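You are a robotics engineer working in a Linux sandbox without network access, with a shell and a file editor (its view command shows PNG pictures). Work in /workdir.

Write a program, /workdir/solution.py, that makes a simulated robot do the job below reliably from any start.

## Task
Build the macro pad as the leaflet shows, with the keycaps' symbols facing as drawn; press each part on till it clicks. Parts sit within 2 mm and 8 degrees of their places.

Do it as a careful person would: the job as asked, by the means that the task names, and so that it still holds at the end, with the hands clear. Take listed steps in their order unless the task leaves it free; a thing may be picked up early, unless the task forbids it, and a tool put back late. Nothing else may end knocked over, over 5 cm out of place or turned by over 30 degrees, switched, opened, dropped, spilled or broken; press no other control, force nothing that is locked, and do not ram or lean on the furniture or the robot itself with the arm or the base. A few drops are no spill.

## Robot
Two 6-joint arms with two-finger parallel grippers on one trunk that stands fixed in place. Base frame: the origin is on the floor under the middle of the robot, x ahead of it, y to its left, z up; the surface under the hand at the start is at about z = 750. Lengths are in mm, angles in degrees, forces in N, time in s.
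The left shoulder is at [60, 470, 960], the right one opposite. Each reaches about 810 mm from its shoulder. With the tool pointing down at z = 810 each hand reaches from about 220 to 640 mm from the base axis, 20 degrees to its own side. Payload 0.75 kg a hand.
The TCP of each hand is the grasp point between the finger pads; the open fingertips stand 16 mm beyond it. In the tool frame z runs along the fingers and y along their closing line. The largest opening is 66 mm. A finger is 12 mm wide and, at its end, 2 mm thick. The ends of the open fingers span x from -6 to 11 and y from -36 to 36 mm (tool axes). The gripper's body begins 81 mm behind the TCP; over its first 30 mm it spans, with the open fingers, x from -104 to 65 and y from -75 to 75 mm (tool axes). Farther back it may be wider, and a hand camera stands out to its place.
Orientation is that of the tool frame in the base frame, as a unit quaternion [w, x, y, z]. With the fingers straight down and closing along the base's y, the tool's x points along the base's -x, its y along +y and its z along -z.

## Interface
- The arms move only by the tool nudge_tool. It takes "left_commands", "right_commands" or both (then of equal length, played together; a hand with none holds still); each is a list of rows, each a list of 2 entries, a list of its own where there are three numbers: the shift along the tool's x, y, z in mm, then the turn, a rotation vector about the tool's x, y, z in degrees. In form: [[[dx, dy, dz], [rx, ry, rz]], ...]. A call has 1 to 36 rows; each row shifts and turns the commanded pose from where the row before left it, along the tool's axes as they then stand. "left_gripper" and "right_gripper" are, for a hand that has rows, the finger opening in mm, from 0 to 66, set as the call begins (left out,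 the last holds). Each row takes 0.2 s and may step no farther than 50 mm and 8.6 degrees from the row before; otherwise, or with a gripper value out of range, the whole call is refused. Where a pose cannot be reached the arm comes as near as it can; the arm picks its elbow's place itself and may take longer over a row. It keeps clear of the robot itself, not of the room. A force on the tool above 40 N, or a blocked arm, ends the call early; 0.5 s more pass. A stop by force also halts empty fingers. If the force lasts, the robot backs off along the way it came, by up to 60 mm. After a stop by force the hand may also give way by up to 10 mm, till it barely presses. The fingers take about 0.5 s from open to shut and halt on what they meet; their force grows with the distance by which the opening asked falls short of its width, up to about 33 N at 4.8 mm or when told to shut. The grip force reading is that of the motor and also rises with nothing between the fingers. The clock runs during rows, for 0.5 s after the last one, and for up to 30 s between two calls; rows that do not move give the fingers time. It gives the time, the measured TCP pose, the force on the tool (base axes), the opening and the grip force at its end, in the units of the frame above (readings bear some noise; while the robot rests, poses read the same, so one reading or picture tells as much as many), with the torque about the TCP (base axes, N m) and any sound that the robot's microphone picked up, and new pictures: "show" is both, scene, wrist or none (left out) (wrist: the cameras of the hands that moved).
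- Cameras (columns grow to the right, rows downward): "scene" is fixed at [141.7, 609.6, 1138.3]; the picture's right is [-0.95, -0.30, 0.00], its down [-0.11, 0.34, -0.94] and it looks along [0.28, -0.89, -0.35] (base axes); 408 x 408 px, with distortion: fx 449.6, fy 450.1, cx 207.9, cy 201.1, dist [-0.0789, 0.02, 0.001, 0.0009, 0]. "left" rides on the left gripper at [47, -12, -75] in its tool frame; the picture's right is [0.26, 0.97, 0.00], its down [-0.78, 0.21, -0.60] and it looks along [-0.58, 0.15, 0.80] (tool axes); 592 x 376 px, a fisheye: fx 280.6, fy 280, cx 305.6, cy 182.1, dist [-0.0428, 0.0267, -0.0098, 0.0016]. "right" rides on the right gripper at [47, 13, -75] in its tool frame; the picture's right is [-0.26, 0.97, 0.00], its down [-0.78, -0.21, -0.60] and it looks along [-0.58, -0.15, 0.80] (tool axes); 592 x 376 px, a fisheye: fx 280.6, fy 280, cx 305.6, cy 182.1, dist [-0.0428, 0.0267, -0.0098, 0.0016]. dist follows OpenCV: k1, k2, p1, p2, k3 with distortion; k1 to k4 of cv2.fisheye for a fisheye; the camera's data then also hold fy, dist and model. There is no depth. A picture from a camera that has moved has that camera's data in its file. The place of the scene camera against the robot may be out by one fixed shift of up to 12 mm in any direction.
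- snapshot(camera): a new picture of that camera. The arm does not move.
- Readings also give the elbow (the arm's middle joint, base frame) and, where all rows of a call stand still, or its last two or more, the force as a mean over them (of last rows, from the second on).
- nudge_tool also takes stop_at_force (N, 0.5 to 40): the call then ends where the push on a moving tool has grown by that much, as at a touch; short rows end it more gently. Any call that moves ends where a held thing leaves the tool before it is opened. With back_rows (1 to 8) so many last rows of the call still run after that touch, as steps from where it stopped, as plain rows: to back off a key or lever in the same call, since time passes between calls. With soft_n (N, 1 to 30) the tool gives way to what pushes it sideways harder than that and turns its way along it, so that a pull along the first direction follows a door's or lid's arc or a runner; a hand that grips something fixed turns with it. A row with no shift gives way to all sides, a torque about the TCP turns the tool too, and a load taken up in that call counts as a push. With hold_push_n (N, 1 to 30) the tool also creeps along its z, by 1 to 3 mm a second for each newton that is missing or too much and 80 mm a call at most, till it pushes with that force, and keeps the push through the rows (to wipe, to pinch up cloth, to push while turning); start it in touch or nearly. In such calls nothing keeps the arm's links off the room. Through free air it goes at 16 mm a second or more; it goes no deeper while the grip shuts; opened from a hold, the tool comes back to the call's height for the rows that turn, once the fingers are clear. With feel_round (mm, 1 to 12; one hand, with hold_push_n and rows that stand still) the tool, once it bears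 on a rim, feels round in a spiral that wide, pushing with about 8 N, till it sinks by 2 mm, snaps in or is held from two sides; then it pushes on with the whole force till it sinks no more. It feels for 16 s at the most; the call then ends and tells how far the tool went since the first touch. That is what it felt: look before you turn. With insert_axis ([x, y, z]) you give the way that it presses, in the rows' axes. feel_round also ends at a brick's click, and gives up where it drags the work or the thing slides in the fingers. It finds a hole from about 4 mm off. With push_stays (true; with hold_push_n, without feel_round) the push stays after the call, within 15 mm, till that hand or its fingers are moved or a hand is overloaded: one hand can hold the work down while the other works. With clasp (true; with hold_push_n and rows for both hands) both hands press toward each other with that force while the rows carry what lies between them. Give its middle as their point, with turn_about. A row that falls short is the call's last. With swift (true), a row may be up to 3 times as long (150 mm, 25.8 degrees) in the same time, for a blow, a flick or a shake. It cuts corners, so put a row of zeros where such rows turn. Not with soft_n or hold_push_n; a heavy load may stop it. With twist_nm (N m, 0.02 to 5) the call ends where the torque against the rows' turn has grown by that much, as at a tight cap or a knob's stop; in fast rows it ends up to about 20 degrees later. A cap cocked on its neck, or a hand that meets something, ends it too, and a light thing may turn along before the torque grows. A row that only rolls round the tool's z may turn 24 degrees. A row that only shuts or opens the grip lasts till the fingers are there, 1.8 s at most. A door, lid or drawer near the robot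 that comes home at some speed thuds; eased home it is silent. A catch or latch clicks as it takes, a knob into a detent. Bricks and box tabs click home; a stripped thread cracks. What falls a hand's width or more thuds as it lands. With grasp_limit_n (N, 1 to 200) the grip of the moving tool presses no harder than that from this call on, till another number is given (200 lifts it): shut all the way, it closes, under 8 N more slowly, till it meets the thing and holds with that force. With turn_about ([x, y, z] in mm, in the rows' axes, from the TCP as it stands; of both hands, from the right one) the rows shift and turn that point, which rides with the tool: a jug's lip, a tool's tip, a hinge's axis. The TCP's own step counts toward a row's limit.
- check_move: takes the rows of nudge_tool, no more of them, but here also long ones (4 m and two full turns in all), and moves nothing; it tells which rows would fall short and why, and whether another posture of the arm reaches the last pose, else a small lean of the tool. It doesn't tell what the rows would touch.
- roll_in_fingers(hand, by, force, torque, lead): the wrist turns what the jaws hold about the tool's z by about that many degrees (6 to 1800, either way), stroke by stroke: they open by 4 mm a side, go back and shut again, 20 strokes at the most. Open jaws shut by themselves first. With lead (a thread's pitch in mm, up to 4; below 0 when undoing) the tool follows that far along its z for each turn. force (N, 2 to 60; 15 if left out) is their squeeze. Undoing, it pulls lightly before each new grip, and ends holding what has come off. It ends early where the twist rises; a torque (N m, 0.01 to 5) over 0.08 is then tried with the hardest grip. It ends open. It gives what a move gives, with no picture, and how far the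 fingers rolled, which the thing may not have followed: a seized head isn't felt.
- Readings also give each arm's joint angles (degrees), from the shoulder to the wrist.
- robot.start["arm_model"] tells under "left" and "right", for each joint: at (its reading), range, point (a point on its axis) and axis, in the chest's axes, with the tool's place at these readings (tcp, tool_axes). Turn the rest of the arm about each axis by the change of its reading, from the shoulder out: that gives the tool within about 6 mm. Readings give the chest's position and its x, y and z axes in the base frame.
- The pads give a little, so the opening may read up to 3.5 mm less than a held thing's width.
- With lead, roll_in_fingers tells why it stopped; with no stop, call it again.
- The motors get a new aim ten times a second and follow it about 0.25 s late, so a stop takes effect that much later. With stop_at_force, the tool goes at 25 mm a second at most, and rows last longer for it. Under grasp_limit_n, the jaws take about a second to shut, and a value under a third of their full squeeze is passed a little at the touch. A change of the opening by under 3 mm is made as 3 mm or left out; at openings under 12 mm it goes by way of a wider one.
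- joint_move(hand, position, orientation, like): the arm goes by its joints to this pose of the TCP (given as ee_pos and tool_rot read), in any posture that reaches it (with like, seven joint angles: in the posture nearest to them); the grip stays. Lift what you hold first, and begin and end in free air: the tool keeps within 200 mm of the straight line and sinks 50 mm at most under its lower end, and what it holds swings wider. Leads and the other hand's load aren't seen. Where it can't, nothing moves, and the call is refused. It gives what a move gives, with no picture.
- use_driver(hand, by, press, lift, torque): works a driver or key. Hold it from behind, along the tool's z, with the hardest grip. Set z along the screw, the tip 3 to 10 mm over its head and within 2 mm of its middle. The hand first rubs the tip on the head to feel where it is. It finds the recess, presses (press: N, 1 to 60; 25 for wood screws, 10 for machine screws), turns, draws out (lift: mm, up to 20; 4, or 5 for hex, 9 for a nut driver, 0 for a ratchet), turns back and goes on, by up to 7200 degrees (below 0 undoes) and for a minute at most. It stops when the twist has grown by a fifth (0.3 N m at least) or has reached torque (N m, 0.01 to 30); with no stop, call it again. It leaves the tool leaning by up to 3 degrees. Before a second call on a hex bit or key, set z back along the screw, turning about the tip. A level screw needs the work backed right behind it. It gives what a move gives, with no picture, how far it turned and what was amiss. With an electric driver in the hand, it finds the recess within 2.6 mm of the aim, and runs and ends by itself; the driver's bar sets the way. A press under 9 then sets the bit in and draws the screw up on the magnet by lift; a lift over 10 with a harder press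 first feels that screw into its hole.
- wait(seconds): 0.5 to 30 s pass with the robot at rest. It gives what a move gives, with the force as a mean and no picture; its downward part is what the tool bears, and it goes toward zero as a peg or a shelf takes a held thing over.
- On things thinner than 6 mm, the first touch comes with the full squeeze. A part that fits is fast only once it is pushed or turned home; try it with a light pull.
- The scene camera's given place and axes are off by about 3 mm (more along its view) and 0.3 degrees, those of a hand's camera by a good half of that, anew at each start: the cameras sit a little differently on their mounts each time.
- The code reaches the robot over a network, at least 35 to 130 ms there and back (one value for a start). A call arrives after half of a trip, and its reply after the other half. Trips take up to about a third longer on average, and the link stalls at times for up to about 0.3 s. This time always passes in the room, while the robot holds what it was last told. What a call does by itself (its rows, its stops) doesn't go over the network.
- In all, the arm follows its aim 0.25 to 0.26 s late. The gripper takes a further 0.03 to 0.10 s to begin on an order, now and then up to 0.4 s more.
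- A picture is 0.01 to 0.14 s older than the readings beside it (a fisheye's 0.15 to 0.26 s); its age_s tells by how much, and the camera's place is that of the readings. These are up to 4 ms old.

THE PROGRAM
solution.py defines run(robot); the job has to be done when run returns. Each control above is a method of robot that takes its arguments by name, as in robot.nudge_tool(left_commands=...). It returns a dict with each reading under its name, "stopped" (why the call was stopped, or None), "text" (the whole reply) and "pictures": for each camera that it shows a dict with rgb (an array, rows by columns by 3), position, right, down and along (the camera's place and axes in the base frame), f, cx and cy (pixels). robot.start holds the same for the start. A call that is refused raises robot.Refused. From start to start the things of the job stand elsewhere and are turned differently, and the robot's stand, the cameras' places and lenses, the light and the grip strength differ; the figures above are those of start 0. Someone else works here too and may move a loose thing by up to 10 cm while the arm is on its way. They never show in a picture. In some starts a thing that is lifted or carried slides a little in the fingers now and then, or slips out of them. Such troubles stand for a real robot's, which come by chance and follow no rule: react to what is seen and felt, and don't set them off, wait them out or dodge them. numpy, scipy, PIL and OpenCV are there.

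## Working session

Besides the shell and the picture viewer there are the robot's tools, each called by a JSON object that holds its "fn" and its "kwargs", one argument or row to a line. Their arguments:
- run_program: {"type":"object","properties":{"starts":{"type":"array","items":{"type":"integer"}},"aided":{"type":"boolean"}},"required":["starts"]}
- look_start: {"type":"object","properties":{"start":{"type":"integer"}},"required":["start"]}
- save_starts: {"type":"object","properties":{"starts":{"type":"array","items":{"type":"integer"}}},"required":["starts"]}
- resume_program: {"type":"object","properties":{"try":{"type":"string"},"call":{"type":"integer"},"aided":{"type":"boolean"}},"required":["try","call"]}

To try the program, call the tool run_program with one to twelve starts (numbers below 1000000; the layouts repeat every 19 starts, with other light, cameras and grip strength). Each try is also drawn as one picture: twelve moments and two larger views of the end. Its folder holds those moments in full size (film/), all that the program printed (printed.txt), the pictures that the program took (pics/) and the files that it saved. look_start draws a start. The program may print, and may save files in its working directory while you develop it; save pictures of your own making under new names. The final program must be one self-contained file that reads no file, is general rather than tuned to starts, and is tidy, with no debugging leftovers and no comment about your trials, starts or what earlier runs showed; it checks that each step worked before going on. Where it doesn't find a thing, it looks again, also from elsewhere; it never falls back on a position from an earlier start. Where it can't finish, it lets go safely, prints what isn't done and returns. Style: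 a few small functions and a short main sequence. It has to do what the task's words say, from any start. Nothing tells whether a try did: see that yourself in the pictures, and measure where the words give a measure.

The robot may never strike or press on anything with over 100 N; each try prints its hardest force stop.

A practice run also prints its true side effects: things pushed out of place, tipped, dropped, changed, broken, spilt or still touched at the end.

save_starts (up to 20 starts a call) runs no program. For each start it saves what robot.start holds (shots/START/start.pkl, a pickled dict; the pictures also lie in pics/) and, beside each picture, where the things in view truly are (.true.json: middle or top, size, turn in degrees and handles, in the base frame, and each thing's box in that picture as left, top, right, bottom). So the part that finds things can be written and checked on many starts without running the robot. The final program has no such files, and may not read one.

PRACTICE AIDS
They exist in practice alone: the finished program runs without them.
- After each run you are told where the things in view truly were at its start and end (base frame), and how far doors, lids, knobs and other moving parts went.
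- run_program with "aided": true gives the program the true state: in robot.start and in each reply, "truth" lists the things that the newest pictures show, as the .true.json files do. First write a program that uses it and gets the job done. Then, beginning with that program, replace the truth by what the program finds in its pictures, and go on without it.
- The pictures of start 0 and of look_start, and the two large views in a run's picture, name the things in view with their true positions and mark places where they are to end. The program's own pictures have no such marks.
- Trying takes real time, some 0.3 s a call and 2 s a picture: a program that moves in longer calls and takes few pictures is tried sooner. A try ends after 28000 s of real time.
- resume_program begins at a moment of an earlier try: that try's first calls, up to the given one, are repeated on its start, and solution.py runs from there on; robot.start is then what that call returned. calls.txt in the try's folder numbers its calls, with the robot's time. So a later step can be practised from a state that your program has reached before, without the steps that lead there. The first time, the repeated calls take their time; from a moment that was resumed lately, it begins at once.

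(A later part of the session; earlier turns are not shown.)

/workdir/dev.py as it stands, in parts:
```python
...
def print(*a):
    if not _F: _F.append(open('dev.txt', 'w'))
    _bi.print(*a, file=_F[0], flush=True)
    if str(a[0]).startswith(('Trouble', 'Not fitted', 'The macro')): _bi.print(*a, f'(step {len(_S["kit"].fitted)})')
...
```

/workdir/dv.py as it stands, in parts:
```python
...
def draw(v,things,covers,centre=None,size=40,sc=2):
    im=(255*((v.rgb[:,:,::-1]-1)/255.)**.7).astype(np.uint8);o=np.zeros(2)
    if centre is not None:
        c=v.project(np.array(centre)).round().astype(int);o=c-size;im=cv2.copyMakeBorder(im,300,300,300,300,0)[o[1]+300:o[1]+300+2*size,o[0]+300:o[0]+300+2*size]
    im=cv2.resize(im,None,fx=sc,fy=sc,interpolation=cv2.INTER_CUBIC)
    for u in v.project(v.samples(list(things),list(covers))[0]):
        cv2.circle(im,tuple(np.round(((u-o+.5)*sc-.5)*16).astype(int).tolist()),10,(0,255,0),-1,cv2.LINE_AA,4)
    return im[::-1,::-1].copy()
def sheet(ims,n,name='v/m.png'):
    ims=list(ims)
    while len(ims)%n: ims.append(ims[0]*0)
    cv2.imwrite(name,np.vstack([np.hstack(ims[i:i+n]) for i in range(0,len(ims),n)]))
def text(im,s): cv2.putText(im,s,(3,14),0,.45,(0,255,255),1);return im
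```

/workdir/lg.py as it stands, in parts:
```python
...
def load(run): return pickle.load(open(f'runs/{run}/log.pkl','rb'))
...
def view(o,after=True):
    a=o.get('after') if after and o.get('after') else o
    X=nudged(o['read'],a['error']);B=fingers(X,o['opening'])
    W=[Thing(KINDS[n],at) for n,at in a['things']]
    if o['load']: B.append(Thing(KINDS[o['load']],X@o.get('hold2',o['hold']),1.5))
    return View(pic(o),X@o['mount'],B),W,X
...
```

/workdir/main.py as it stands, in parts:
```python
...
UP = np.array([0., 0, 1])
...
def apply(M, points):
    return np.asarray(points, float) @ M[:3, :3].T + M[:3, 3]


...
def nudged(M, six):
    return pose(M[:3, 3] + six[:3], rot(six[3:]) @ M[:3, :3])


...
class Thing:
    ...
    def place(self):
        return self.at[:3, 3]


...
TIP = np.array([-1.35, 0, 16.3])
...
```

```bash
cd /workdir && cat dev.py var.py lg.py t23.py; ls; ls runs | tail -30; nproc
```

```text
# ================================================================= DEV APPENDIX
import pickle as _pk, time as _tm, os as _os, builtins as _bi, random as _rd, traceback as _tb
np.set_printoptions(suppress=True, precision=2, linewidth=220)
cv2.setNumThreads(1)
_LOG = []; _F = []
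def print(*a):
    if not _F: _F.append(open('dev.txt', 'w'))
    _bi.print(*a, file=_F[0], flush=True)
    if str(a[0]).startswith(('Trouble', 'Not fitted', 'The macro')): _bi.print(*a, f'(step {len(_S["kit"].fitted)})')
def _near(reply, p, name=None):
    T = [t for t in reply.get('truth') or [] if name is None or name in t['name']]
    if not T: return ''
    t = min(T, key=lambda t: norm(np.array(t['centre']) - p))
    return f"{t['name']} {t['centre']} yaw {t['yaw']} tilt {t['tilt']}"
def _wrap(owner, name, after=None, before=None):
    f = getattr(owner, name) if not isinstance(owner, dict) else owner[name]
    def g(*a, **k):
        if before: before(*a, **k)
        r = f(*a, **k)
        if after: after(r, *a, **k)
        return r
    if isinstance(owner, dict): owner[name] = g
    else: setattr(owner, name, g)
_S = dict(fit=0, shifts=0, calls=0)
def _fit(r, *a, **k): _S['fit'] = r[0]; _S.setdefault('fits', []).append(round(float(r[0]), 2))
_wrap(View, 'fit', _fit)
def _photo(v, h):
    v.hand = h; _S['fits'] = []
    pic = dict(h.reply['pictures'][h.side]); pic['rgb'] = cv2.imencode('.png', pic['rgb'])[1]
    _LOG.append(dict(h=h.side, n=_S['calls'], pic=pic, read=h.read(), error=h.error.copy(), mount=h.mount, opening=h.reading('opening'),
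                     load=h.load and h.load.kind.name, hold=None if h.hold is None else h.hold.copy(), clock=h.reply['clock'], truth=h.reply.get('truth'),
                     things=[(t.kind.name, t.at.copy()) for t in _S['kit'].things], fitted=len(_S['kit'].fitted)))
_wrap(Hand, 'photograph', _photo)
_wrap(Kit, '__init__', lambda r, k, robot: _S.update(kit=k))
_wrap(Hand, 'calibrate', lambda r, h, p: print('  mount', h.side, round(h.mount_match, 2)))
_look0 = Kit.look
def _look(kit, h, group):
    try: return _look0(kit, h, group)
    finally:
        _LOG[-1]['after'] = dict(error=h.error.copy(), things=[(t.kind.name, t.at.copy()) for t in kit.things])
        print(f'  look#{len(_LOG)-1} c{_S["calls"]} t={h.reply["clock"]:.0f}', _S['fits'], 'err', h.error.round(1), group[0].kind.name, group[0].place.round(1), round(yaw_of(group[0].at), 1), 'tip', (apply(h.true(), TIP) - group[0].place).round(1) if not h.load else '')
Kit.look = _look
def _rel(h): return gap(inv(_S['kit'].seat(*_S['kit'].steps[0])) @ h.true() @ h.hold @ pose(2 * UP)).round(1) - [0, 0, 2, 0, 0, 0]
def _hold(q, h, v):
    _LOG[-1]['hold2'] = h.hold.copy(); P = h.true() @ h.hold
    print('     hold', round(q, 2), _rel(h), 'tip', apply(inv(h.hold), TIP).round(1), 'open', h.reading('opening'), _near(h.reply, P[:3, 3] + 8 * UP))
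_wrap(Hand, 'check_hold', _hold)
_wrap(Hand, 'shift', lambda *a, **k: _S.update(shifts=_S['shifts'] + 1))
_wrap(Hand, 'settle', lambda r, h, p, g, t: print('     settle', _S['shifts'], (g - apply(h.true(), p)).round(2), 'lag', gap(h.aim, h.read())[:3].round(1)), lambda *a: _S.update(shifts=0))
def _sight(r, k, v):
    _LOG[-1]['after'] = dict(error=v.hand.error.copy(), things=[(t.kind.name, t.at.copy()) for t in k.things])
    print(f'  sight#{len(_LOG)-1} c{_S["calls"]}', v.hand.side, _S['fits'], 'board', k.board is not None, 'seen', len(r), 'missing before', len(k.missing()), v.hand.error.round(1))
_wrap(Kit, 'sight', _sight)
def _survey(r, k):
    print('SURVEY', [(t.kind.name[:7], *t.place[:2].round().astype(int).tolist(), round(yaw_of(t.at))) for t in [k.pad, k.board] + k.loose], 'floor', round(k.floor, 1), [h.error.round(1) for h in k.hands], 'MISSING', [x.name for x in k.missing()])
_wrap(Kit, 'survey', _survey)
_play0 = play
def play(plans, opening=None, **k):
    _S['calls'] += 1; h = list(plans)[0]; t0 = h.reply['clock']
    reply = _play0(plans, opening, **k)
    for l in reply['text'].split('\n'):
        if not l.startswith(('left_', 'right_', 'clock', 'chest', 'left joints', 'right joints', 'stops so far')) and l.strip() and '.png' not in l: print('   TEXT', l[:200])
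    if ('hold_push_n' in k or 'stop_at_force' in k) and h.load:
        print('  PUSH', f'c{_S["calls"]}', h.load.kind.name, k.get('stop_at_force', 'feel'), _rel(h), h.reading('contact_force'), h.reading('opening'), 'dt', round(reply['clock'] - t0, 1), 'clicked', h.clicked)
    if len(plans) > 1: print('  BOTH', [(h.reading('ee_pos'), h.reading('contact_force'), h.reading('opening')) for h in plans])
    return reply
_grip0 = Hand.grip
def _grip(h, opening):
    z = h.read()[:3, 3]
    if opening == 0 and _S.get('slow') and not h.load:
        play({h: [h.aim] * 5}, 0, grasp_limit_n=6); play({h: [h.aim] * 2}, 0, grasp_limit_n=200)
    else: _grip0(h, opening)
    if opening == 0: print('  GRIP', h.side, h.reading('opening'), h.reading('finger_force'), 'moved', (h.read()[:3, 3] - z).round(1), _S.get('par'), 'tip', apply(inv(h.hold), TIP).round(2), _near(h.reply, (h.true() @ h.hold)[:3, 3] + 8 * UP))
Hand.grip = _grip
def _before_pick(kit, part, spot):
    _vary(part)
    print('=====', len(kit.fitted), part.kind.name, np.round(spot, 1), f'c{_S["calls"]}', sorted((round(float(g[0])), g[1].side) for g in grasps(kit, part, spot)))
_wrap(globals(), 'pick', None, _before_pick)
_wrap(globals(), 'put_back', None, lambda *a: print('PUT BACK'))
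_wrap(globals(), 'slide_board', lambda r, kit, by: print('SLID', kit.slid), lambda kit, by: print('SLIDE', by))
def _start(): return int(_os.getcwd().split('start')[-1])
def _vary(part): pass
def _setup(): pass
_run = run
def run(robot):
    t = _tm.process_time(); _setup()
    try: _run(robot)
    except Exception: print(_tb.format_exc()); raise
    finally:
        _pk.dump(_LOG, open('log.pkl', 'wb')); print('cpu', round(_tm.process_time() - t))
def _vary(part):
    global PAST
    PAST = 3; _S['slow'] = _rd.random() < .5
    if part.kind is SWITCH: SWITCH.grip = _rd.choice([10.5, 11.5]); PAST = _rd.choice([3, 4.5])
    elif 'keycap' in part.kind.name: PAST = _rd.choice([1.5, 3])
    _S['par'] = (part.kind.grip, PAST, 'slow' if _S['slow'] else 'fast')
def _setup():
    if _start() % 2: STEPS[:] = STEPS[16:] + STEPS[:16]
_persist0 = persist
def persist(kit, action, tries):
    ok = _persist0(kit, action, min(tries, 3))
    if not ok and action is do_step and _S.setdefault('skips', 0) < 2:
        _S['skips'] += 1; print('SKIP'); _persist0(kit, clear_hands, 1)
        kind, spot = kit.steps[0]; kit.steps[:] = [s for s in kit.steps if s[1] != spot or (kind is not SWITCH and s[0] is not kind)]
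        return _persist0(kit, Kit.survey, 1)
    return ok
from dv import *
import sys
def load(run): return pickle.load(open(f'runs/{run}/log.pkl','rb'))
def pic(o): p=dict(o['pic']);p['rgb']=cv2.imdecode(p['rgb'],1) if p['rgb'].ndim<3 else p['rgb'];return p
def view(o,after=True):
    a=o.get('after') if after and o.get('after') else o
    X=nudged(o['read'],a['error']);B=fingers(X,o['opening'])
    W=[Thing(KINDS[n],at) for n,at in a['things']]
    if o['load']: B.append(Thing(KINDS[o['load']],X@o.get('hold2',o['hold']),1.5))
    return View(pic(o),X@o['mount'],B),W,X
def raw(v,centre,size,sc): return draw(v,[],[],centre,size,sc)
if __name__=='__main__':
    L=load(sys.argv[1]);mode=sys.argv[2];ims=[]
    for i in map(int,sys.argv[3:]):
        v,W,X=view(L[i]);held=v.blockers[4:]
        if mode=='full': ims.append(text(draw(v,W+held,v.blockers[:4],sc=1.2),str(i)))
        elif mode=='raw': ims.append(text(draw(v,[],[],sc=1.2),str(i)))
        elif mode=='tip': ims.append(text(draw(v,W+held,v.blockers[:4],apply(X,[3,0,16]),55,3),str(i)))
        elif mode=='tipraw': ims.append(text(draw(v,[],[],apply(X,[3,0,16]),55,3),str(i)))
    sheet(ims,min(len(ims),2 if mode in('full','raw') else 4))
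import glob,re,sys
pat,kind=sys.argv[1],sys.argv[2]
for f in sorted(glob.glob(f'runs/{pat}/dev.txt')):
    T=open(f).read().split('=====')[1:]
    for b in T:
        L=b.split('\n')
        if kind not in L[0]: continue
        out=[f.split('start')[1][:-8],L[0].split()[0],L[0].split()[1][:3]];first=True
        for l in L:
            if l.startswith('  GRIP'):
                m=re.search(r'GRIP (\w)\w+ ([\d.]+) [\d.]+ moved \[(.*?)\] (\(.*?\)|None) tip \[(.*?)\]',l);t=m[5].split()
                out.append(f"G{m[1]}{m[2]}{m[4].replace(' ','').replace(chr(39),'')[:-4]}) z{float(t[2]):.1f}")
            elif l.startswith('     hold'):
                m=re.search(r'hold ([\d.]+) \[(.*?)\] tip \[(.*?)\] open ([\d.]+)',l);r=m[2].split();t=m[3].split();last=f"h{float(m[1]):.1f} piv{float(r[3]):.0f} rol{float(r[4]):.0f} y{t[1]} z{t[2]}"
                if first: out.append(last);first=False
            elif l.startswith('  PUSH'):
                m=re.search(r'(feel|\d+) \[(.*?)\] .* dt ([\d.]+) clicked (\w)',l);r=m[2].split()
                out.append((f"[{last.split(' ',1)[1]}] " if m[1]=='feel' else '')+f"P{m[1][:2]}:{r[2]},{float(m[3]):.0f}s{m[4]}")
            elif l.startswith('Trouble'): out.append('!'+('LEFT' if 'left the tool' in l else 'FORCE' if 'limit' in l else l[-12:]))
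        print(' '.join(out)[:230])
P1.pkl
W0.pkl
W1.pkl
__pycache__
an1.py
an2.py
ba0.py
ba1.py
core.py
crop.py
dev.py
ds.pkl
dv.py
edge.py
exp023.py
fba.pkl
fba.py
g1.py
g2.py
lg.py
lib.py
main.py
main_v1.py
mont.py
montage.py
o1.py
pics
plot.py
reach.py
reach2.py
reg.py
runs
shots
solution.py
start0
t1.py
t10.py
t11.py
t12.py
t13.py
t14.py
t15.py
t16.py
t17.py
t18.py
t19.py
t2.py
t20.py
t21.py
t22.py
t23.py
t3.py
t4.py
t5.py
t6.py
t7.py
t8.py
t9.py
v
var.py
vis.py
018_start5
018_start7
019_start0
019_start5
019_start7
020_start0
021_start0
021_start7
022_start7
023_start7
024_start0
024_start1
024_start13
024_start15
024_start16
024_start18
024_start3
024_start6
025_start13
025_start7
026_start13
026_start7
027_start19
027_start20
027_start22
027_start25
027_start26
027_start27
027_start32
027_start35
2
```

```bash
cd /workdir && cat dv.py && python t23.py '027_*' keycap
```

```text
from main import *
import pickle,time,glob
np.set_printoptions(suppress=True, precision=2, linewidth=200)
cv2.setNumThreads(1)
KINDS={k.name:k for k in [BOARD,PAD,SWITCH,DISPLAY]+KEYCAPS+KNOBS}
def fingers(X,op): return [Thing(k,X@pose([0,w*op/2,0]),.5) for w,k in FINGERS]
def world(d):
    W=[Thing(BOARD,pose([375,-90,758])),Thing(PAD,pose([395,-90,775.8]))]+[Thing(SWITCH,pose([435-60*(i//4),125.3-35*(i%4),759])) for i in range(8)]
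    for k,v in dict(orange=[447,-203],white=[387,-203],blue=[327,-203],teal=[447,-252],purple=[387,-252],yellow=[327,-252],red=[387,-301],green=[447,-301]).items(): W.append(Thing(KINDS[k+' keycap'],pose(v+[758])))
    W+=[Thing(KNOBS[0],pose([310.2,59.7,758])),Thing(KNOBS[1],pose([310.2,114.8,758])),Thing(DISPLAY,pose([297,-70,758]))]
    carry(W,pose(d));return W
def draw(v,things,covers,centre=None,size=40,sc=2):
    im=(255*((v.rgb[:,:,::-1]-1)/255.)**.7).astype(np.uint8);o=np.zeros(2)
    if centre is not None:
        c=v.project(np.array(centre)).round().astype(int);o=c-size;im=cv2.copyMakeBorder(im,300,300,300,300,0)[o[1]+300:o[1]+300+2*size,o[0]+300:o[0]+300+2*size]
    im=cv2.resize(im,None,fx=sc,fy=sc,interpolation=cv2.INTER_CUBIC)
    for u in v.project(v.samples(list(things),list(covers))[0]):
        cv2.circle(im,tuple(np.round(((u-o+.5)*sc-.5)*16).astype(int).tolist()),10,(0,255,0),-1,cv2.LINE_AA,4)
    return im[::-1,::-1].copy()
def sheet(ims,n,name='v/m.png'):
    ims=list(ims)
    while len(ims)%n: ims.append(ims[0]*0)
    cv2.imwrite(name,np.vstack([np.hstack(ims[i:i+n]) for i in range(0,len(ims),n)]))
def text(im,s): cv2.putText(im,s,(3,14),0,.45,(0,255,255),1);return im
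19 10 gre Gr16.7(2,1.5,s) z1.7 h0.8 piv-1 rol-0 y1. z3.7 [piv0 rol1 y0.8 z4.8] Pfe:-2.9,18sF P20:-3.9,2sT
19 11 yel !FORCE
19 11 yel !FORCE
19 11 yel Gr16.7(2,3,s) z2.7 h0.9 piv2 rol1 y3.1 z4. [piv2 rol2 y3.1 z4.6] Pfe:-3.,18sF P20:-4.8,2sT
19 12 ora Gr16.4(2,1.5,f) z1.6 h0.9 piv0 rol0 y1.2 z3.9 [piv2 rol1 y1. z4.7] Pfe:-3.5,18sT
19 13 red !FORCE
19 13 red Gr16.2(2,1.5,f) z1.7 h0.8 piv0 rol-1 y0.5 z3.9 [piv1 rol1 y0.4 z7.1] Pfe:-6.1,8sT
19 14 pur Gr16.2(2,1.5,f) z2.1 h1.0 piv-0 rol0 y2.1 z4.3 [piv3 rol1 y2. z4.8] Pfe:-3.2,4sT
19 15 blu !FORCE
19 15 blu !FORCE
19 15 blu !FORCE
19 15 tea !FORCE
19 15 tea !FORCE
19 15 tea !FORCE
20 8 gre Gr16.8(2,3,f) z1.6 h0.9 piv-1 rol-4 y2.2 z1.9 [piv-1 rol-5 y2. z2.3] Pfe:-4.5,8sT
20 9 yel Gr16.5(2,1.5,f) z1.4 h0.8 piv-2 rol-1 y1.3 z6.1 [piv-1 rol-5 y1.2 z8.3] Pfe:-1.1,6sT
20 10 ora !where it was
20 10 ora Gr16.5(2,1.5,s) z2.3 h1.0 piv0 rol-0 y1.4 z4. [piv2 rol2 y1.3 z5.4] Pfe:-5.2,10sT
20 11 red !FORCE
20 11 red !FORCE
20 11 red !FORCE
20 11 whi Gr16.5(2,1.5,s) z2.8 h0.8 piv7 rol0 y-0.4 z3.1 [piv1 rol0 y0.5 z3.1] Pfe:-2.4,6sT
20 12 pur Gr16.5(2,1.5,f) z1.6 h1.0 piv-0 rol0 y1.1 z3.4 [piv1 rol1 y0.9 z4.2] Pfe:-3.3,9sT
20 13 blu !FORCE
20 13 blu !FORCE
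20 13 blu !FORCE
20 13 tea !FORCE
20 13 tea !FORCE
20 13 tea !FORCE !FORCE !FORCE !FORCE
22 6 yel Gr16.5(2,1.5,f) z1.7 h1.0 piv-2 rol2 y1.2 z4. [piv0 rol3 y1.1 z4.7] Pfe:-3.8,18sF P20:-4.6,2sT
22 7 ora Gr16.5(2,1.5,f) z2.0 h0.9 piv-2 rol2 y1.4 z2.9 [piv1 rol2 y1.1 z5.5] Pfe:-5.3,15sT
22 8 red !FORCE
22 8 red Gr16.5(2,3,s) z2.0 h1.0 piv-3 rol2 y2.5 z4. [piv-2 rol-0 y2.6 z3.2] Pfe:-3.7,10sT
22 9 pur Gr16.5(2,3,s) z1.3 h1.0 piv-2 rol1 y3.3 z1.9 [piv-2 rol0 y3.6 z1.] Pfe:-1.,7sT
22 10 blu Gr16.5(2,3,s) z1.9 h1.0 piv-2 rol2 y3.1 z3.5 [piv1 rol2 y2.8 z4.2] Pfe:-4.7,11sT
22 11 tea Gr17.2(2,1.5,s) z3.3 h0.8 piv-2 rol1 y8.3 z3.5 [piv-0 rol4 y8.2 z4.7] Pfe:-8.9,18sF P20:-10.1,2sF !id not click Gr16.5(2,1.5,s) z4.7 [piv-4 rol-2 y8.6 z10.5] Pfe:-15.7,19sF P20:-15.9,2sF !id not click Gr16.5(2,1.5,s) z10
22 11 tea !FORCE !d was missed !FORCE !d was missed
25 9 gre Gr16.5(2,3,s) z1.5 h0.8 piv-1 rol-0 y3.3 z3.9 [piv-1 rol-1 y3.4 z3.7] Pfe:-2.5,10sT
25 10 yel !FORCE
25 10 yel !FORCE
25 10 yel Gr16.3(2,1.5,f) z2.0 !LEFT P6:-25.1,2sF !d was missed !d was missed !d was missed
26 8 gre Gr16.3(2,1.5,s) z1.8 h0.9 piv0 rol0 y2. z4.4 [piv-0 rol1 y1.9 z4.6] Pfe:-4.2,18sT
26 9 yel Gr16.6(2,3,f) z2.4 h1.0 piv2 rol3 y2.7 z4.2 [piv2 rol3 y2.5 z4.2] Pfe:-4.3,7sT
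26 10 ora !FORCE
26 10 ora Gr16.6(2,3,s) z1.6 h0.9 piv1 rol-0 y3.1 z3.6 [piv2 rol1 y3. z4.7] Pfe:-4.2,7sT
26 11 red Gr16.6(2,1.5,s) z2.7 h0.8 piv-1 rol-0 y1.7 z6. [piv0 rol1 y1.5 z8.8] Pfe:-5.,11sT
26 12 whi Gr16.3(2,3,s) z2.0 h1.0 piv-0 rol-0 y1.8 z2.2 [piv-1 rol-1 y1.8 z2.] Pfe:-1.2,11sT
26 13 pur Gr16.6(2,3,s) z2.3 h1.0 piv1 rol2 y4.1 z4.5 [piv3 rol2 y4. z4.7] Pfe:-4.3,10sT
26 14 blu !FORCE
26 14 blu !FORCE
26 14 blu !FORCE
26 14 tea !FORCE
26 14 tea !FORCE
26 14 tea !FORCE
27 10 gre Gr16.4(2,1.5,s) z2.0 !where it was Gr16.4(2,1.5,s) z2.0 h0.8 piv0 rol0 y1.7 z2.7 [piv-1 rol1 y1.8 z5.6] Pfe:-5.6,4sT
27 11 yel !FORCE
27 11 yel Gr16.4(2,3,f) z1.8 !LEFT Gr0.0(2,3,f) z1.8 !as not found
27 11 ora Gr16.1(2,3,s) z2.0 h0.8 piv-1 rol-1 y4.7 z5.3 [piv2 rol1 y4.6 z6.9] Pfe:-6.,10sT
27 12 red Gr16.4(2,1.5,f) z1.2 !where it was Gr16.4(2,1.5,f) z1.2 h1.0 piv-3 rol-1 y2.7 z3.1 [piv-1 rol2 y2.3 z6.1] Pfe:-6.,14sT !as not found
27 13 whi Gr16.1(2,3,f) z2.0 h1.0 piv-3 rol0 y2.9 z2.5 [piv-1 rol-0 y2.9 z3.2] Pfe:-2.1,8sT
27 14 pur Gr16.1(2,1.5,f) z2.1 h0.9 piv-4 rol-0 y1.6 z4.2 [piv0 rol2 y1.3 z5.6] Pfe:-5.7,15sT
27 15 blu !FORCE
27 15 blu !FORCE
27 15 blu Gr16.6(2,3,s) z2.8 h1.0 piv-2 rol1 y4.5 z3.9 [piv1 rol3 y4.1 z3.1] Pfe:-4.3,12sT
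27 16 tea !FORCE
27 16 tea !FORCE
27 16 tea !FORCE
32 7 gre Gr16.7(2,3,s) z1.5 h0.5 piv-1 rol-0 y3.5 z1.5 ! the fingers Gr16.3(2,3,s) z1.5 ! the fingers Gr16.3(2,3,s) z1.5 P6:-20.5,1sF
32 7 gre Gr16.3(2,1.5,f) z1.8 h0.9 piv1 rol-3 y1. z3.5 [piv1 rol-1 y0.7 z4.2] Pfe:-4.1,7sT
32 8 yel !FORCE
32 8 yel !FORCE
32 8 yel !FORCE
32 8 ora Gr16.7(2,1.5,f) z1.1 h0.9 piv2 rol-5 y0.9 z1.2 [piv-1 rol-3 y1.1 z1.5] Pfe:-2.4,5sT
32 9 whi Gr16.3(2,3,s) z1.9 h0.8 piv0 rol-2 y2.8 z3.5 [piv-0 rol-3 y2.9 z2.3] Pfe:-0.6,6sT
32 10 pur Gr16.3(2,1.5,f) z1.1 h0.9 piv0 rol-2 y1.3 z2.9 [piv2 rol-0 y1. z3.5] Pfe:-2.8,8sT
32 11 blu Gr16.3(2,3,s) z1.3 h0.8 piv0 rol-3 y2.3 z3.2 [piv3 rol-1 y1.9 z3.6] Pfe:-4.6,10sT
32 12 tea !FORCE
32 12 tea Gr16.3(2,1.5,s) z1.5 h0.9 piv1 rol-0 y0.9 z3.2 [piv2 rol0 y0.8 z4.4] Pfe:-3.9,14sT
35 10 gre Gr16.5(2,3,s) z1.9 h1.0 piv-1 rol1 y3.6 z4.8 [piv-1 rol2 y3.6 z5.7] Pfe:-2.7,18sF P20:-10.1,3sT P20:-10.4,2sT
35 11 yel Gr16.5(2,1.5,f) z2.6 h1.0 piv-1 rol0 y2.1 z4.9 [piv1 rol2 y1.9 z6.1] Pfe:-3.1,18sF P20:-3.4,2sF !id not click Gr16.3(2,1.5,f) z6.1 [piv0 rol2 y2.4 z6.1] Pfe:-5.1,11sT
35 12 ora Gr16.7(2,1.5,s) z2.3 h0.8 piv1 rol0 y2.6 z3.9 [piv2 rol2 y2.4 z6.4] Pfe:-4.7,10sF P20:-4.6,2sF !id not click Gr16.5(2,1.5,s) z6.4 [piv-3 rol3 y2.6 z5.3] Pfe:-4.3,7sT !as not found
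35 13 red Gr16.5(2,1.5,s) z1.1 h0.9 piv-1 rol0 y2.3 z3.2 [piv0 rol1 y2.1 z5.4] Pfe:-5.3,8sT
35 14 pur Gr16.5(2,1.5,f) z2.4 h0.9 piv-2 rol0 y1.3 z4.4 [piv-0 rol1 y1.3 z3.9] Pfe:-2.4,8sT
35 15 blu !FORCE
35 15 blu !FORCE
35 15 blu !FORCE
35 15 tea !FORCE
35 15 tea !FORCE
35 15 tea !FORCE
```

```bash
cd /workdir && grep -n -B14 -A6 "rail of the board" runs/027_start25/dev.txt | cut -c1-260 | head -90
```

```text
512-Trouble: a move was stopped (stopped in row 9 (right hand): the held thing left the tool; the commanded pose is now the measured one)
513-PUT BACK
514-     settle 3 [-0.21  0.09 -0.75] lag [-3.5 -5.4 -5.3]
515-   TEXT stopped in row 4 (right hand): the force on the tool changed by as much as was asked; the commanded pose now lies on the row's line, as far along as the tool got
516-  PUSH c1334 yellow keycap 6 [ -75.5 -183.1  -25.1    0.4   -1.    -2.1] [3.5, 0.9, 1.6] 0.0 dt 1.5 clicked False
517-SLIDE [ 20.55 -30.8   -0.  ]
518-  look#294 c1339 t=1885 [0.86, 0.87] err [-4.  -0.9 -5.4  2.6 -0.8 -0.5] board [ 351.  -106.4  756.4] -0.3 tip [ -75.6 -242.6   69.9]
519-  look#295 c1341 t=1888 [0.84, 0.84] err [-4.2 -1.7 -7.6  3.8 -1.5 -0.4] board [ 351.  -106.3  756.4] -0.3 tip [ -71.5 -244.9   29.2]
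520-     settle 4 [-0.24 -0.47 -0.12] lag [-0.7 -1.1 -2.1]
521-  look#296 c1347 t=1897 [0.87, 0.96] err [-1.3  1.6 -8.  -3.5 -3.5 -2.9] board [ 350.8 -106.3  756.4] -0.3 tip [-69.9 247.   68.8]
522-  look#297 c1349 t=1899 [0.66, 0.73] err [ -2.    1.6 -15.9  -3.1  -5.4  -3.7] board [ 346.1 -106.4  756.4] -0.3 tip [-64.1 244.1  22.9]
523-     settle 4 [-0.24  0.97 -0.61] lag [-2.   5.  -3.7]
524-  BOTH [([281.6, -350.8, 784.6], [-0.2, 0.2, 6.8], 11.7), ([282.4, 136.3, 793.2], [0.9, -0.5, 3.2], 0.0)]
525-  BOTH [([281.5, -350.6, 784.6], [0.4, -0.3, 0.7], 27.9), ([281.5, 136.8, 791.9], [0.5, -1.8, 2.1], 28.1)]
526:Trouble: a rail of the board was missed
527-  sight#299 c1364 right [] board False seen 0 missing before 6 [ 1.  -1.   1.   0.3  0.3 -1.4]
528-  sight#300 c1366 right [0.99] board False seen 0 missing before 6 [ 0.1 -1.1  2.2  0.2  0.4 -1.3]
529-  sight#301 c1368 right [1.0] board False seen 0 missing before 6 [-2.5 -1.6  2.9 -0.  -0.7 -1.6]
530-  sight#302 c1371 left [] board False seen 0 missing before 6 [-1.2 -2.4 -2.9 -0.4 -3.1 -2. ]
531-  sight#303 c1373 left [0.76] board True seen 0 missing before 6 [-1.4 -3.3 -2.7  0.5 -4.1 -1.8]
532-  sight#304 c1375 left [0.77] board True seen 0 missing before 6 [-1.2 -5.  -2.2  1.2 -4.1 -1.9]
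--
538-  sight#310 c1389 left [0.96] board True seen 0 missing before 1 [-0.4 -2.1 -2.8  1.3 -4.  -1.4]
539-  sight#311 c1391 left [0.94] board True seen 0 missing before 1 [-1.7 -0.1 -4.9  0.5 -4.4 -1.4]
540-  sight#313 c1395 left [0.84] board True seen 0 missing before 1 [-2.6 -4.2 -2.2 -0.4 -3.9 -1.5]
541-  sight#314 c1397 left [0.83] board True seen 0 missing before 1 [-1.7 -1.8 -3.7 -0.3 -4.  -2. ]
542-SURVEY [('pad', 370, -99, 0), ('board', 354, -107, 0), ('red key', 364, -318, 0), ('blue ke', 305, -218, 0), ('purple ', 364, -269, 2), ('orange ', 424, -221, -1), ('teal ke', 424, -270, -1)] floor 757.3 [array([ 0.4,  0.8,  2. ,  0.3, -0.8, -0.6]), array(
543-SLIDE [ 20.55 -30.8   -0.  ]
544-  look#315 c1399 t=1989 [0.89, 0.97] err [-2.1 -1.6 -4.6  3.  -0.9 -0.5] board [ 353.1 -106.6  757.3] -0.3 tip [ -73.9 -246.    70. ]
545-  look#316 c1401 t=1992 [0.79, 0.81] err [-2.4 -2.6 -8.6  4.5 -1.9 -0.3] board [ 353.  -106.6  757.3] -0.3 tip [ -71.2 -244.6   27.2]
546-     settle 3 [ 0.25 -0.02 -0.97] lag [-0.3  0.2 -1.5]
547-  look#317 c1406 t=2000 [0.89, 0.92] err [ -0.6   3.3 -10.8  -4.8  -4.5  -3. ] board [ 353.  -106.6  757.3] -0.3 tip [-68.7 245.   59.6]
548-  look#318 c1408 t=2002 [0.64, 0.7] err [ -0.2   3.4 -18.1  -5.5  -6.   -3.7] board [ 349.7 -106.7  757.3] -0.3 tip [-65.1 244.3  23.8]
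549-     settle 4 [ 0.28  0.02 -0.54] lag [-2.   4.1 -4.1]
550-  BOTH [([281.0, -349.2, 787.4], [-1.0, -2.1, 3.5], 0.0), ([282.2, 135.2, 796.9], [1.4, -0.2, 2.9], 0.0)]
551-  BOTH [([281.7, -358.1, 788.3], [-0.5, -7.2, 10.8], 26.4), ([281.8, 135.3, 796.7], [0.4, -1.0, 2.2], 28.1)]
552:Trouble: a rail of the board was missed
553-  sight#323 c1430 left [] board True seen 0 missing before 6 [-0.4 -2.3 -2.1 -0.5 -3.2 -1.3]
554-  sight#324 c1432 left [0.89] board True seen 0 missing before 6 [ 1.1 -3.2 -1.1  0.9 -3.5 -2. ]
555-  sight#325 c1434 left [0.81] board True seen 0 missing before 6 [ 0.5 -4.4 -1.1  1.5 -4.  -1.8]
556-  sight#328 c1441 right [] board True seen 1 missing before 6 [ 2.6 -0.9 -0.1  0.6 -0.5 -0.8]
557-  sight#329 c1443 right [0.85] board True seen 3 missing before 5 [ 3.2 -1.3  2.3  0.6 -0.1 -0.9]
558-  sight#330 c1445 right [0.85] board True seen 4 missing before 2 [ 2.3 -0.4  1.6  0.4 -0.3 -0.8]
559-  sight#331 c1448 left [0.96] board True seen 0 missing before 1 [-0.4 -0.6 -1.5  1.3 -4.3 -1.4]
560-  sight#332 c1450 left [0.95] board True seen 0 missing before 1 [-1.2  1.6 -4.6  0.5 -4.6 -1.5]
561-  sight#334 c1454 left [0.92] board True seen 0 missing before 1 [-0.  -3.4 -1.9 -0.3 -3.3 -1.1]
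562-  sight#335 c1456 left [0.91] board True seen 0 missing before 1 [ 0.5 -0.9 -2.1 -0.2 -3.5 -1.7]
563-SURVEY [('pad', 370, -99, 1), ('board', 352, -106, -1), ('purple ', 362, -268, 0), ('blue ke', 303, -218, 0), ('red key', 362, -318, -1), ('orange ', 423, -220, -2), ('teal ke', 422, -270, -1)] floor 758.4 [array([ 0.3,  1.2,  2.7,  0.4, -0.3, -1.2]), arra
564-SLIDE [ 20.55 -30.8   -0.  ]
565-  look#336 c1458 t=2091 [0.81, 0.92] err [ 2.9 -0.4 -3.7  3.1  0.2 -1. ] board [ 352.3 -105.8  758.4] -0.6 tip [ -68.3 -244.7   69.9]
566-  look#337 c1460 t=2093 [0.79, 0.8] err [ 2.8  2.5 -6.6 -1.7 -1.2 -0.8] board [ 352.3 -105.8  758.4] -0.6 tip [ -73.1 -243.2   28. ]
567-     settle 3 [-0.42 -0.32 -1.44] lag [-0.7 -0.8 -1.8]
568-  look#338 c1465 t=2102 [0.88, 0.96] err [ 0.5  4.  -8.9 -4.6 -4.4 -3.3] board [ 352.2 -105.8  758.4] -0.7 tip [-66.1 247.   60.3]
569-  look#339 c1467 t=2104 [0.67, 0.68] err [  0.5   2.9 -15.1  -2.6  -6.   -4.2] board [ 352.2 -105.8  758.4] -0.7 tip [-66.3 245.2  24.9]
570-     settle 5 [ 0.43  0.77 -1.14] lag [-1.6  4.2 -4.5]
571-  BOTH [([274.3, -350.9, 786.8], [0.6, 0.7, 1.8], 11.7), ([282.4, 135.4, 794.9], [1.5, -0.6, 3.3], 0.0)]
572-  BOTH [([275.4, -350.7, 786.3], [2.7, 1.5, 1.7], 27.9), ([282.4, 135.8, 794.5], [0.8, -1.4, 3.0], 28.1)]
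573:Trouble: a rail of the board was missed
574-Not fitted: yellow keycap, orange keycap, red keycap, purple keycap, blue keycap, teal keycap.
575-cpu 145
```

```bash
cd /workdir && cat t22.py; python - <<'E'
import lg
L=lg.load('027_start26')
print(len(L))
for i,o in enumerate(L):
    if o['fitted']==14 and not o['load']:
        print(i,o['h'],o['truth']);break
E
grep -n -A12 "===== 14 blu" runs/027_start26/dev.txt | cut -c1-220 | head -40
```

```text
import glob,re
for f in sorted(glob.glob('runs/027_*/dev.txt')):
    T=open(f).read().split('=====')[1:]
    for b in T:
        L=b.split('\n')
        if 'keycap' not in L[0]: continue
        looks=[l for l in L if 'look#' in l and 'keycap' in l]
        pre=b.split('GRIP')[0];res='STOP' if 'force on the tool passed' in pre.split('sight')[0] else 'ok'
        def g(l): 
            m=re.search(r'err \[(.*?)\].*keycap \[(.*?)\].*tip \[(.*?)\]',l);return [list(map(float,x.split())) for x in m.groups()]
        if len(looks)>1 and f[14:16] in('19','26','35'):
            a,c=g(looks[0]),g(looks[1]);print(f[14:16],L[0].split()[1],res,a[1][:2],'errz',a[0][2],c[0][2],'rot',a[0][3:],c[0][3:],'tip',a[2][2],c[2][2])
203
105 right [{'name': 'key switch', 'centre': [396.0, 63.0, 777.0], 'size': [16.0, 16.0, 18.0], 'yaw': -88.0, 'tilt': 0, 'foot_top_z': [768.0, 786.0]}, {'name': 'key switch', 'centre': [397.0, 25.0, 777.0], 'size': [16.0, 16.0, 18.0], 'yaw': -89.0, 'tilt': 0, 'foot_top_z': [768.0, 786.0]}, {'name': 'key switch', 'centre': [353.0, 62.0, 777.0], 'size': [16.0, 16.0, 18.0], 'yaw': -89.0, 'tilt': 0, 'foot_top_z': [768.0, 786.0]}, {'name': 'key switch', 'centre': [354.0, 24.0, 777.0], 'size': [16.0, 16.0, 18.0], 'yaw': -88.0, 'tilt': 0, 'foot_top_z': [768.0, 786.0]}, {'name': 'key switch', 'centre': [396.0, 44.0, 777.0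], 'size': [16.0, 16.0, 18.0], 'yaw': -88.0, 'tilt': 0, 'foot_top_z': [768.0, 786.0]}, {'name': 'key switch', 'centre': [397.0, 6.0, 777.0], 'size': [16.0, 16.0, 18.0], 'yaw': -88.0, 'tilt': 0, 'foot_top_z': [768.0, 786.0]}, {'name': 'key switch', 'centre': [353.0, 43.0, 777.0], 'size': [16.0, 16.0, 18.0], 'yaw': -89.0, 'tilt': 0, 'foot_top_z': [768.0, 786.0]}, {'name': 'key switch', 'centre': [354.0, 5.0, 777.0], 'size': [16.0, 16.0, 18.0], 'yaw': -88.0, 'tilt': 0, 'foot_top_z': [768.0, 786.0]}, {'name': 'red keycap', 'centre': [396.0, 63.0, 787.0], 'size': [18.0, 18.0, 12.0], 'yaw': -92.0, 'tilt': 0, 'foot_top_z': [782.0, 793.0]}, {'name': 'orange keycap', 'centre': [396.0, 44.0, 787.0], 'size': [18.0, 18.0, 12.0], 'yaw': -90.0, 'tilt': 0, 'foot_top_z': [782.0, 793.0]}, {'name': 'yellow keycap', 'centre': [397.0, 25.0, 787.0], 'size': [18.0, 18.0, 12.0], 'yaw': -90.0, 'tilt': 0, 'foot_top_z': [782.0, 793.0]}, {'name': 'green keycap', 'centre': [397.0, 6.0, 787.0], 'size': [18.0, 18.0, 12.0], 'yaw': -91.0, 'tilt': 0, 'foot_top_z': [782.0, 793.0]}, {'name': 'teal keycap', 'centre': [447.0, -148.0, 764.0], 'size': [18.0, 18.0, 12.0], 'yaw': -89.0, 'tilt': 0, 'foot_top_z': [758.0, 769.0]}, {'name': 'blue keycap', 'centre': [326.0, -101.0, 764.0], 'size': [18.0, 18.0, 12.0], 'yaw': -89.0, 'tilt': 0, 'foot_top_z': [758.0, 769.0]}, {'name': 'purple keycap', 'centre': [354.0, 24.0, 787.0], 'size': [18.0, 18.0, 12.0], 'yaw': -91.0, 'tilt': 0, 'foot_top_z': [782.0, 793.0]}, {'name': 'white keycap', 'centre': [354.0, 5.0, 787.0], 'size': [18.0, 18.0, 12.0], 'yaw': -90.0, 'tilt': 0, 'foot_top_z': [782.0, 793.0]}]
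269:===== 14 blue keycap [-37.  33.] c540 [(506, 'right')]
270-  look#105 c542 t=757 [0.94, 0.94] err [ 3.8  2.8  9.6  0.1 -0.2  1.5] blue keycap [ 324.7 -101.1  757.5] 0.1 tip [ 1.8  1.2 76.1]
271-  look#106 c544 t=761 [0.81, 0.72] err [ 2.3  0.6  9.9  0.2 -0.3  1.4] blue keycap [ 324.6 -101.   757.5] -0.4 tip [ 1.7  3.6 22.9]
272-Trouble: a move was stopped (stopped in row 2 (right hand): the force on the tool passed its limit at 44 N (the readings are from after the stop); the commanded pose is now the measured one)
273-  sight#110 c562 right [] board True seen 2 missing before 5 [-2.6 -1.4  4.1  1.2 -1.8  1.1]
274-  sight#111 c564 right [0.97] board True seen 5 missing before 4 [-4.4 -0.8  3.9  0.7 -2.   1.2]
275-  sight#112 c566 right [0.9] board True seen 4 missing before 3 [-4.4 -3.2  3.6  0.8 -2.2  1.2]
276-  sight#113 c569 left [] board True seen 2 missing before 2 [-4.3 -4.8 -3.3  1.3 -1.2 -3.4]
277-  sight#114 c571 left [0.8] board True seen 2 missing before 0 [-1.8 -5.  -2.2  1.3 -0.7 -3.8]
278-  sight#115 c573 left [0.81] board True seen 3 missing before 0 [-1.7 -7.5 -3.3  1.8 -0.6 -3.7]
279-SURVEY [('pad', 392, 11, 1), ('board', 372, 12, 0), ('small k', 308, 163, 0), ('large k', 308, 218, 0), ('blue ke', 325, -100, 1), ('teal ke', 446, -149, 0), ('display', 295, 32, 0)] floor 757.0 [array([ 0.1,  0.9,  
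280:===== 14 blue keycap [-37.  33.] c573 [(504, 'right')]
281-  look#116 c576 t=820 [0.93, 0.94] err [ 0.2  3.2  4.5  0.3 -2.2  1.4] blue keycap [ 325.  -100.4  757. ] 0.3 tip [-1.4  1.5 78.6]
282-  look#117 c578 t=824 [0.88, 0.85] err [ 1.1  1.5  7.3  0.2 -2.3  1.4] blue keycap [ 324.7 -100.4  757. ] 0.2 tip [ 2.8  1.1 23.3]
283-Trouble: a move was stopped (stopped in row 1 (right hand): the force on the tool passed its limit at 46 N (the readings are from after the stop); the commanded pose is now the measured one)
284-  sight#121 c598 right [] board True seen 2 missing before 5 [ 2.2 -1.1  3.4  1.4 -2.1  1.2]
285-  sight#122 c600 right [0.98] board True seen 4 missing before 4 [ 0.8 -0.2  2.8  1.1 -2.1  1.1]
286-  sight#123 c602 right [0.85] board True seen 4 missing before 3 [ 0.5 -2.7  2.8  1.1 -2.5  1.1]
287-  sight#124 c605 left [] board True seen 2 missing before 2 [ 1.  -3.7 -4.1  1.4 -1.  -3.5]
288-  sight#125 c607 left [0.83] board True seen 2 missing before 0 [ 2.8 -4.3 -2.5  1.6 -1.  -3.9]
289-  sight#126 c609 left [0.94] board True seen 3 missing before 0 [ 3.1 -4.5 -4.6  1.4 -0.8 -3.7]
290-SURVEY [('pad', 392, 11, 1), ('board', 373, 13, 0), ('blue ke', 325, -100, 1), ('small k', 308, 163, 0), ('large k', 308, 218, 0), ('teal ke', 446, -149, 0), ('display', 295, 34, 0)] floor 757.4 [array([-0.2,  0.3,  
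291:===== 14 blue keycap [-37.  33.] c609 [(504, 'right')]
292-  look#127 c612 t=885 [0.93, 0.86] err [ 0.5  1.9  4.1  1.2 -2.1  1.3] blue keycap [ 325.3 -100.1  757.4] 0.2 tip [-0.3  2.  77.6]
293-  look#128 c614 t=888 [0.89, 0.85] err [ 1.5  1.4  6.7  1.  -2.1  1.4] blue keycap [ 325.  -100.1  757.4] 0.2 tip [ 3.   3.7 23.5]
294-Trouble: a move was stopped (stopped in row 1 (right hand): the force on the tool passed its limit at 48 N (the readings are from after the stop); the commanded pose is now the measured one)
295-SKIP
296-  sight#130 c629 right [] board True seen 0 missing before 4 [ 2.5  1.3  3.7  1.4 -2.   1.6]
297-  sight#131 c631 right [1.0] board True seen 3 missing before 4 [ 1.4  1.9  2.8  1.2 -2.1  1.3]
298-  sight#132 c633 right [0.77] board True seen 1 missing before 3 [ 1.5  3.   4.6  0.3 -2.3  1.5]
299-  sight#133 c636 left [] board True seen 2 missing before 2 [ 0.5 -1.2 -3.4  1.3 -1.1 -3.2]
300-  sight#134 c638 left [0.82] board True seen 2 missing before 0 [ 2.1 -2.  -1.7  1.7 -0.8 -3.6]
301-  sight#135 c640 left [0.94] board True seen 3 missing before 0 [ 2.1 -1.8 -4.   1.5 -0.7 -3.3]
302-SURVEY [('pad', 392, 11, 1), ('board', 373, 13, 0), ('small k', 308, 163, 0), ('large k', 309, 218, 0), ('teal ke', 446, -148, 0), ('display', 295, 33, 0)] floor 757.1 [array([-0.2,  2.8,  4.3,  0.3, -2.3,  1.5]), ar
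303-===== 14 teal keycap [-37.   52.1] c640 [(520, 'right')]
```

```bash
cd /workdir && cat > t24.py <<'E'
from lg import *
ims=[]
for run,idx in [('027_start26',[117,128]),('027_start19',None)]:
    L=load(run)
    if idx is None:
        idx=[i for i,o in enumerate(L) if o['fitted'] in(11,13) and not o['load'] and 'after' in o and (nudged(o['read'],o['error'])[2,3]<805)][:2]
    for i in idx:
        v,W,X=view(L[i]);tip=apply(X,TIP)
        c=min([w for w in W if 'keycap' in w.kind.name],key=lambda w:norm(w.place[:2]-tip[:2]))
        ims.append(text(draw(v,[c],v.blockers[:4],c.place+6*UP,45,5),str(i)))
        ims.append(draw(v,[],[],c.place+6*UP,45,5))
sheet(ims,4)
E
python t24.py
```

```text
(no output)
```

View /workdir/v/m.png

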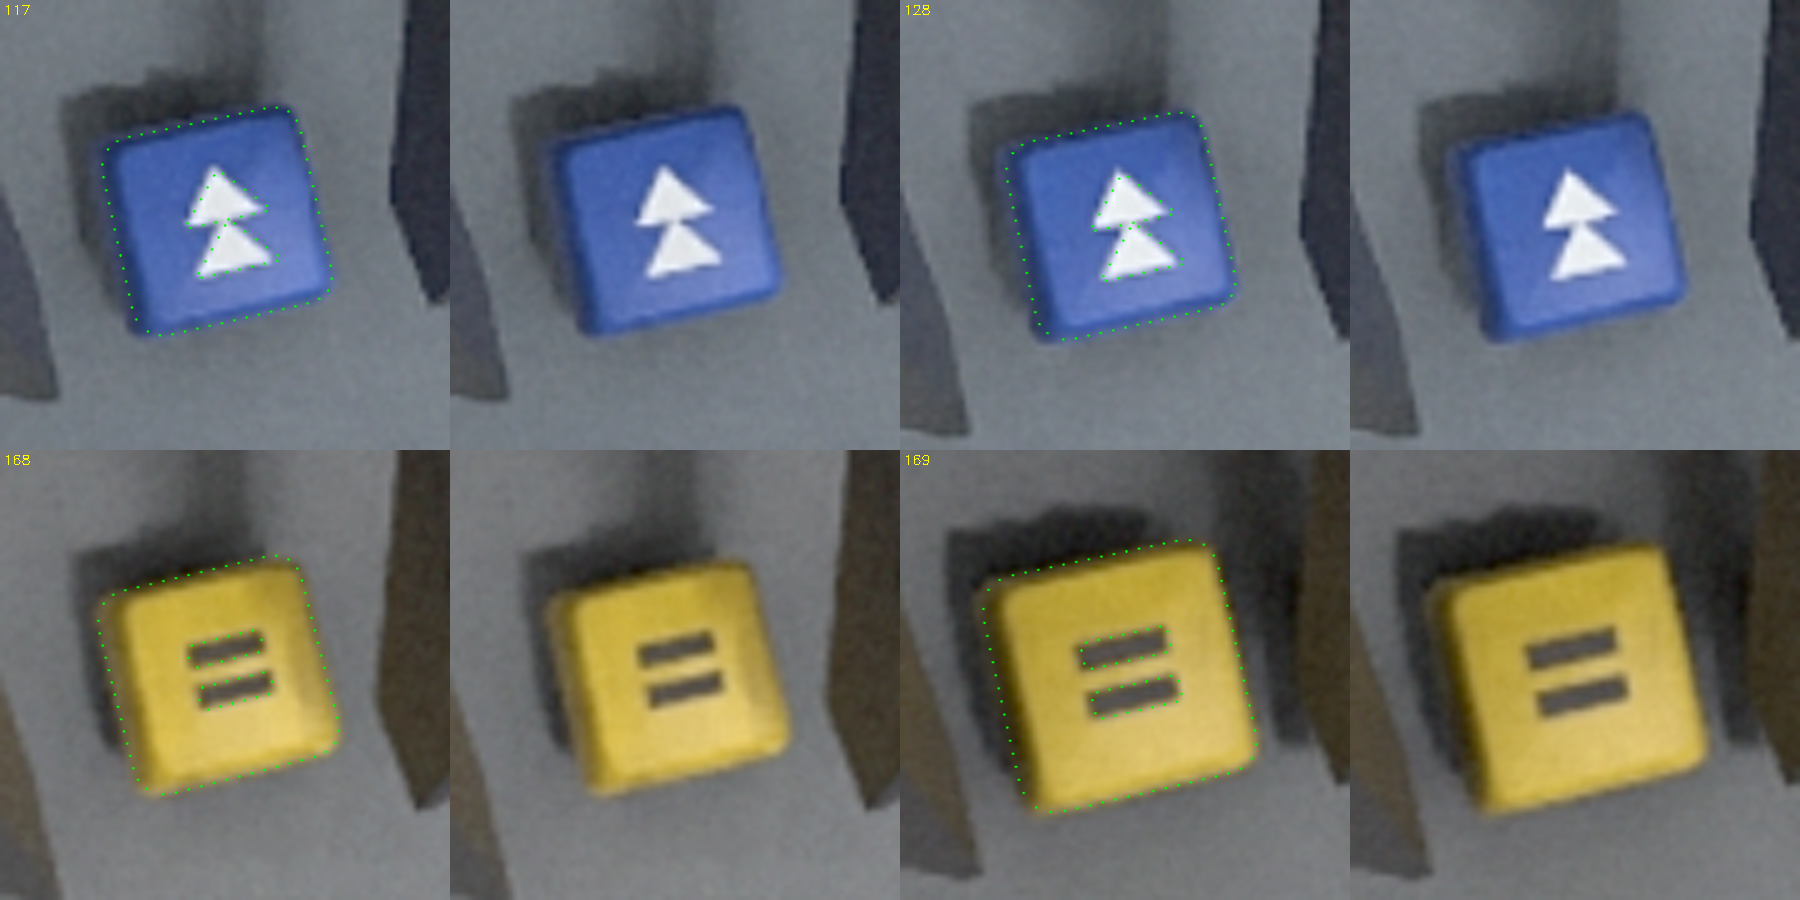

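```bash
cd /workdir && cat > t25.py <<'E'
import pickle,sys,glob,numpy as np
for f in sorted(glob.glob(f'runs/{sys.argv[1]}/log.pkl')):
    L=pickle.load(open(f,'rb'));last={};print(f)
    for i,o in enumerate(L):
        for t in o['truth'] or []:
            n=t['name']
            if 'switch' in n: continue
            c=np.array(t['centre'])
            if n in last and c[2]<775 and (np.linalg.norm(c-last[n][1])>6 or abs(t['yaw']-last[n][2])>8): print('  ',last[n][0],'->',i,'fit',o['fitted'],n,last[n][1],c,last[n][2],t['yaw'],t['tilt'])
            last[n]=(i,c,t['yaw'])
E
python t25.py '027_start2[067]' | cut -c1-170 | head -70; grep -n "Trouble" runs/027_start{20,27,35}/dev.txt | grep -v "force on the tool" | cut -c1-160
```

```text
runs/027_start20/log.pkl
   10 -> 11 fit 0 red keycap [ 537. -251.  764.] [ 465. -240.  764.] -90.0 -90.0 0
   10 -> 11 fit 0 orange keycap [ 597. -153.  764.] [ 526. -143.  764.] -90.0 -90.0 0
   10 -> 11 fit 0 yellow keycap [ 477. -202.  764.] [ 405. -191.  764.] -90.0 -90.0 0
   10 -> 11 fit 0 green keycap [ 597. -251.  764.] [ 526. -241.  764.] -90.0 -90.0 0
   10 -> 11 fit 0 teal keycap [ 597. -202.  764.] [ 526. -192.  764.] -90.0 -90.0 0
   10 -> 11 fit 0 blue keycap [ 477. -153.  764.] [ 405. -142.  764.] -90.0 -90.0 0
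   10 -> 11 fit 0 purple keycap [ 537. -202.  764.] [ 465. -191.  764.] -90.0 -90.0 0
   10 -> 11 fit 0 white keycap [ 537. -153.  764.] [ 465. -142.  764.] -90.0 -90.0 0
   203 -> 204 fit 13 red keycap [ 464. -233.  764.] [ 505. -239.  764.] -92.0 -92.0 0
   203 -> 204 fit 13 teal keycap [ 529. -185.  764.] [ 569. -190.  764.] -90.0 -89.0 0
   203 -> 204 fit 13 blue keycap [ 407. -136.  764.] [ 447. -143.  764.] -90.0 -89.0 0
runs/027_start26/log.pkl
runs/027_start27/log.pkl
   214 -> 215 fit 11 yellow keycap [ 327. -199.  764.] [ 528. -157.  756.] -90.0 137.0 180
runs/027_start20/dev.txt:231:Trouble: the orange keycap is not where it was
runs/027_start27/dev.txt:37:Trouble: the display did not click
runs/027_start27/dev.txt:76:Trouble: the pad is not where it was
runs/027_start27/dev.txt:101:Trouble: the small knob did not click
runs/027_start27/dev.txt:119:Trouble: the small knob is not where it was
runs/027_start27/dev.txt:131:Trouble: the large knob is not where it was
runs/027_start27/dev.txt:146:Trouble: the pad is not where it was
runs/027_start27/dev.txt:343:Trouble: the pad is not where it was
runs/027_start27/dev.txt:390:Trouble: a move was stopped (stopped in row 8 (right hand): the held thing left the tool; the commanded pose is now the measured on
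runs/027_start27/dev.txt:403:Trouble: the yellow keycap was not found
runs/027_start27/dev.txt:437:Trouble: the pad is not where it was
runs/027_start27/dev.txt:465:Trouble: the white keycap was not found
runs/027_start35/dev.txt:26:Trouble: the display is not where it was
runs/027_start35/dev.txt:37:Trouble: the display is not where it was
runs/027_start35/dev.txt:71:Trouble: the small knob is not where it was
runs/027_start35/dev.txt:220:Trouble: a move was stopped (stopped in row 5 (left hand): the held thing left the tool; the commanded pose is now the measured one
runs/027_start35/dev.txt:273:Trouble: the switch was not found
runs/027_start35/dev.txt:291:Trouble: the switch was not found
runs/027_start35/dev.txt:312:Trouble: the switch is not where it was
runs/027_start35/dev.txt:366:Trouble: the yellow keycap did not click
runs/027_start35/dev.txt:413:Trouble: the orange keycap did not click
runs/027_start35/dev.txt:438:Trouble: the red keycap was not found
```

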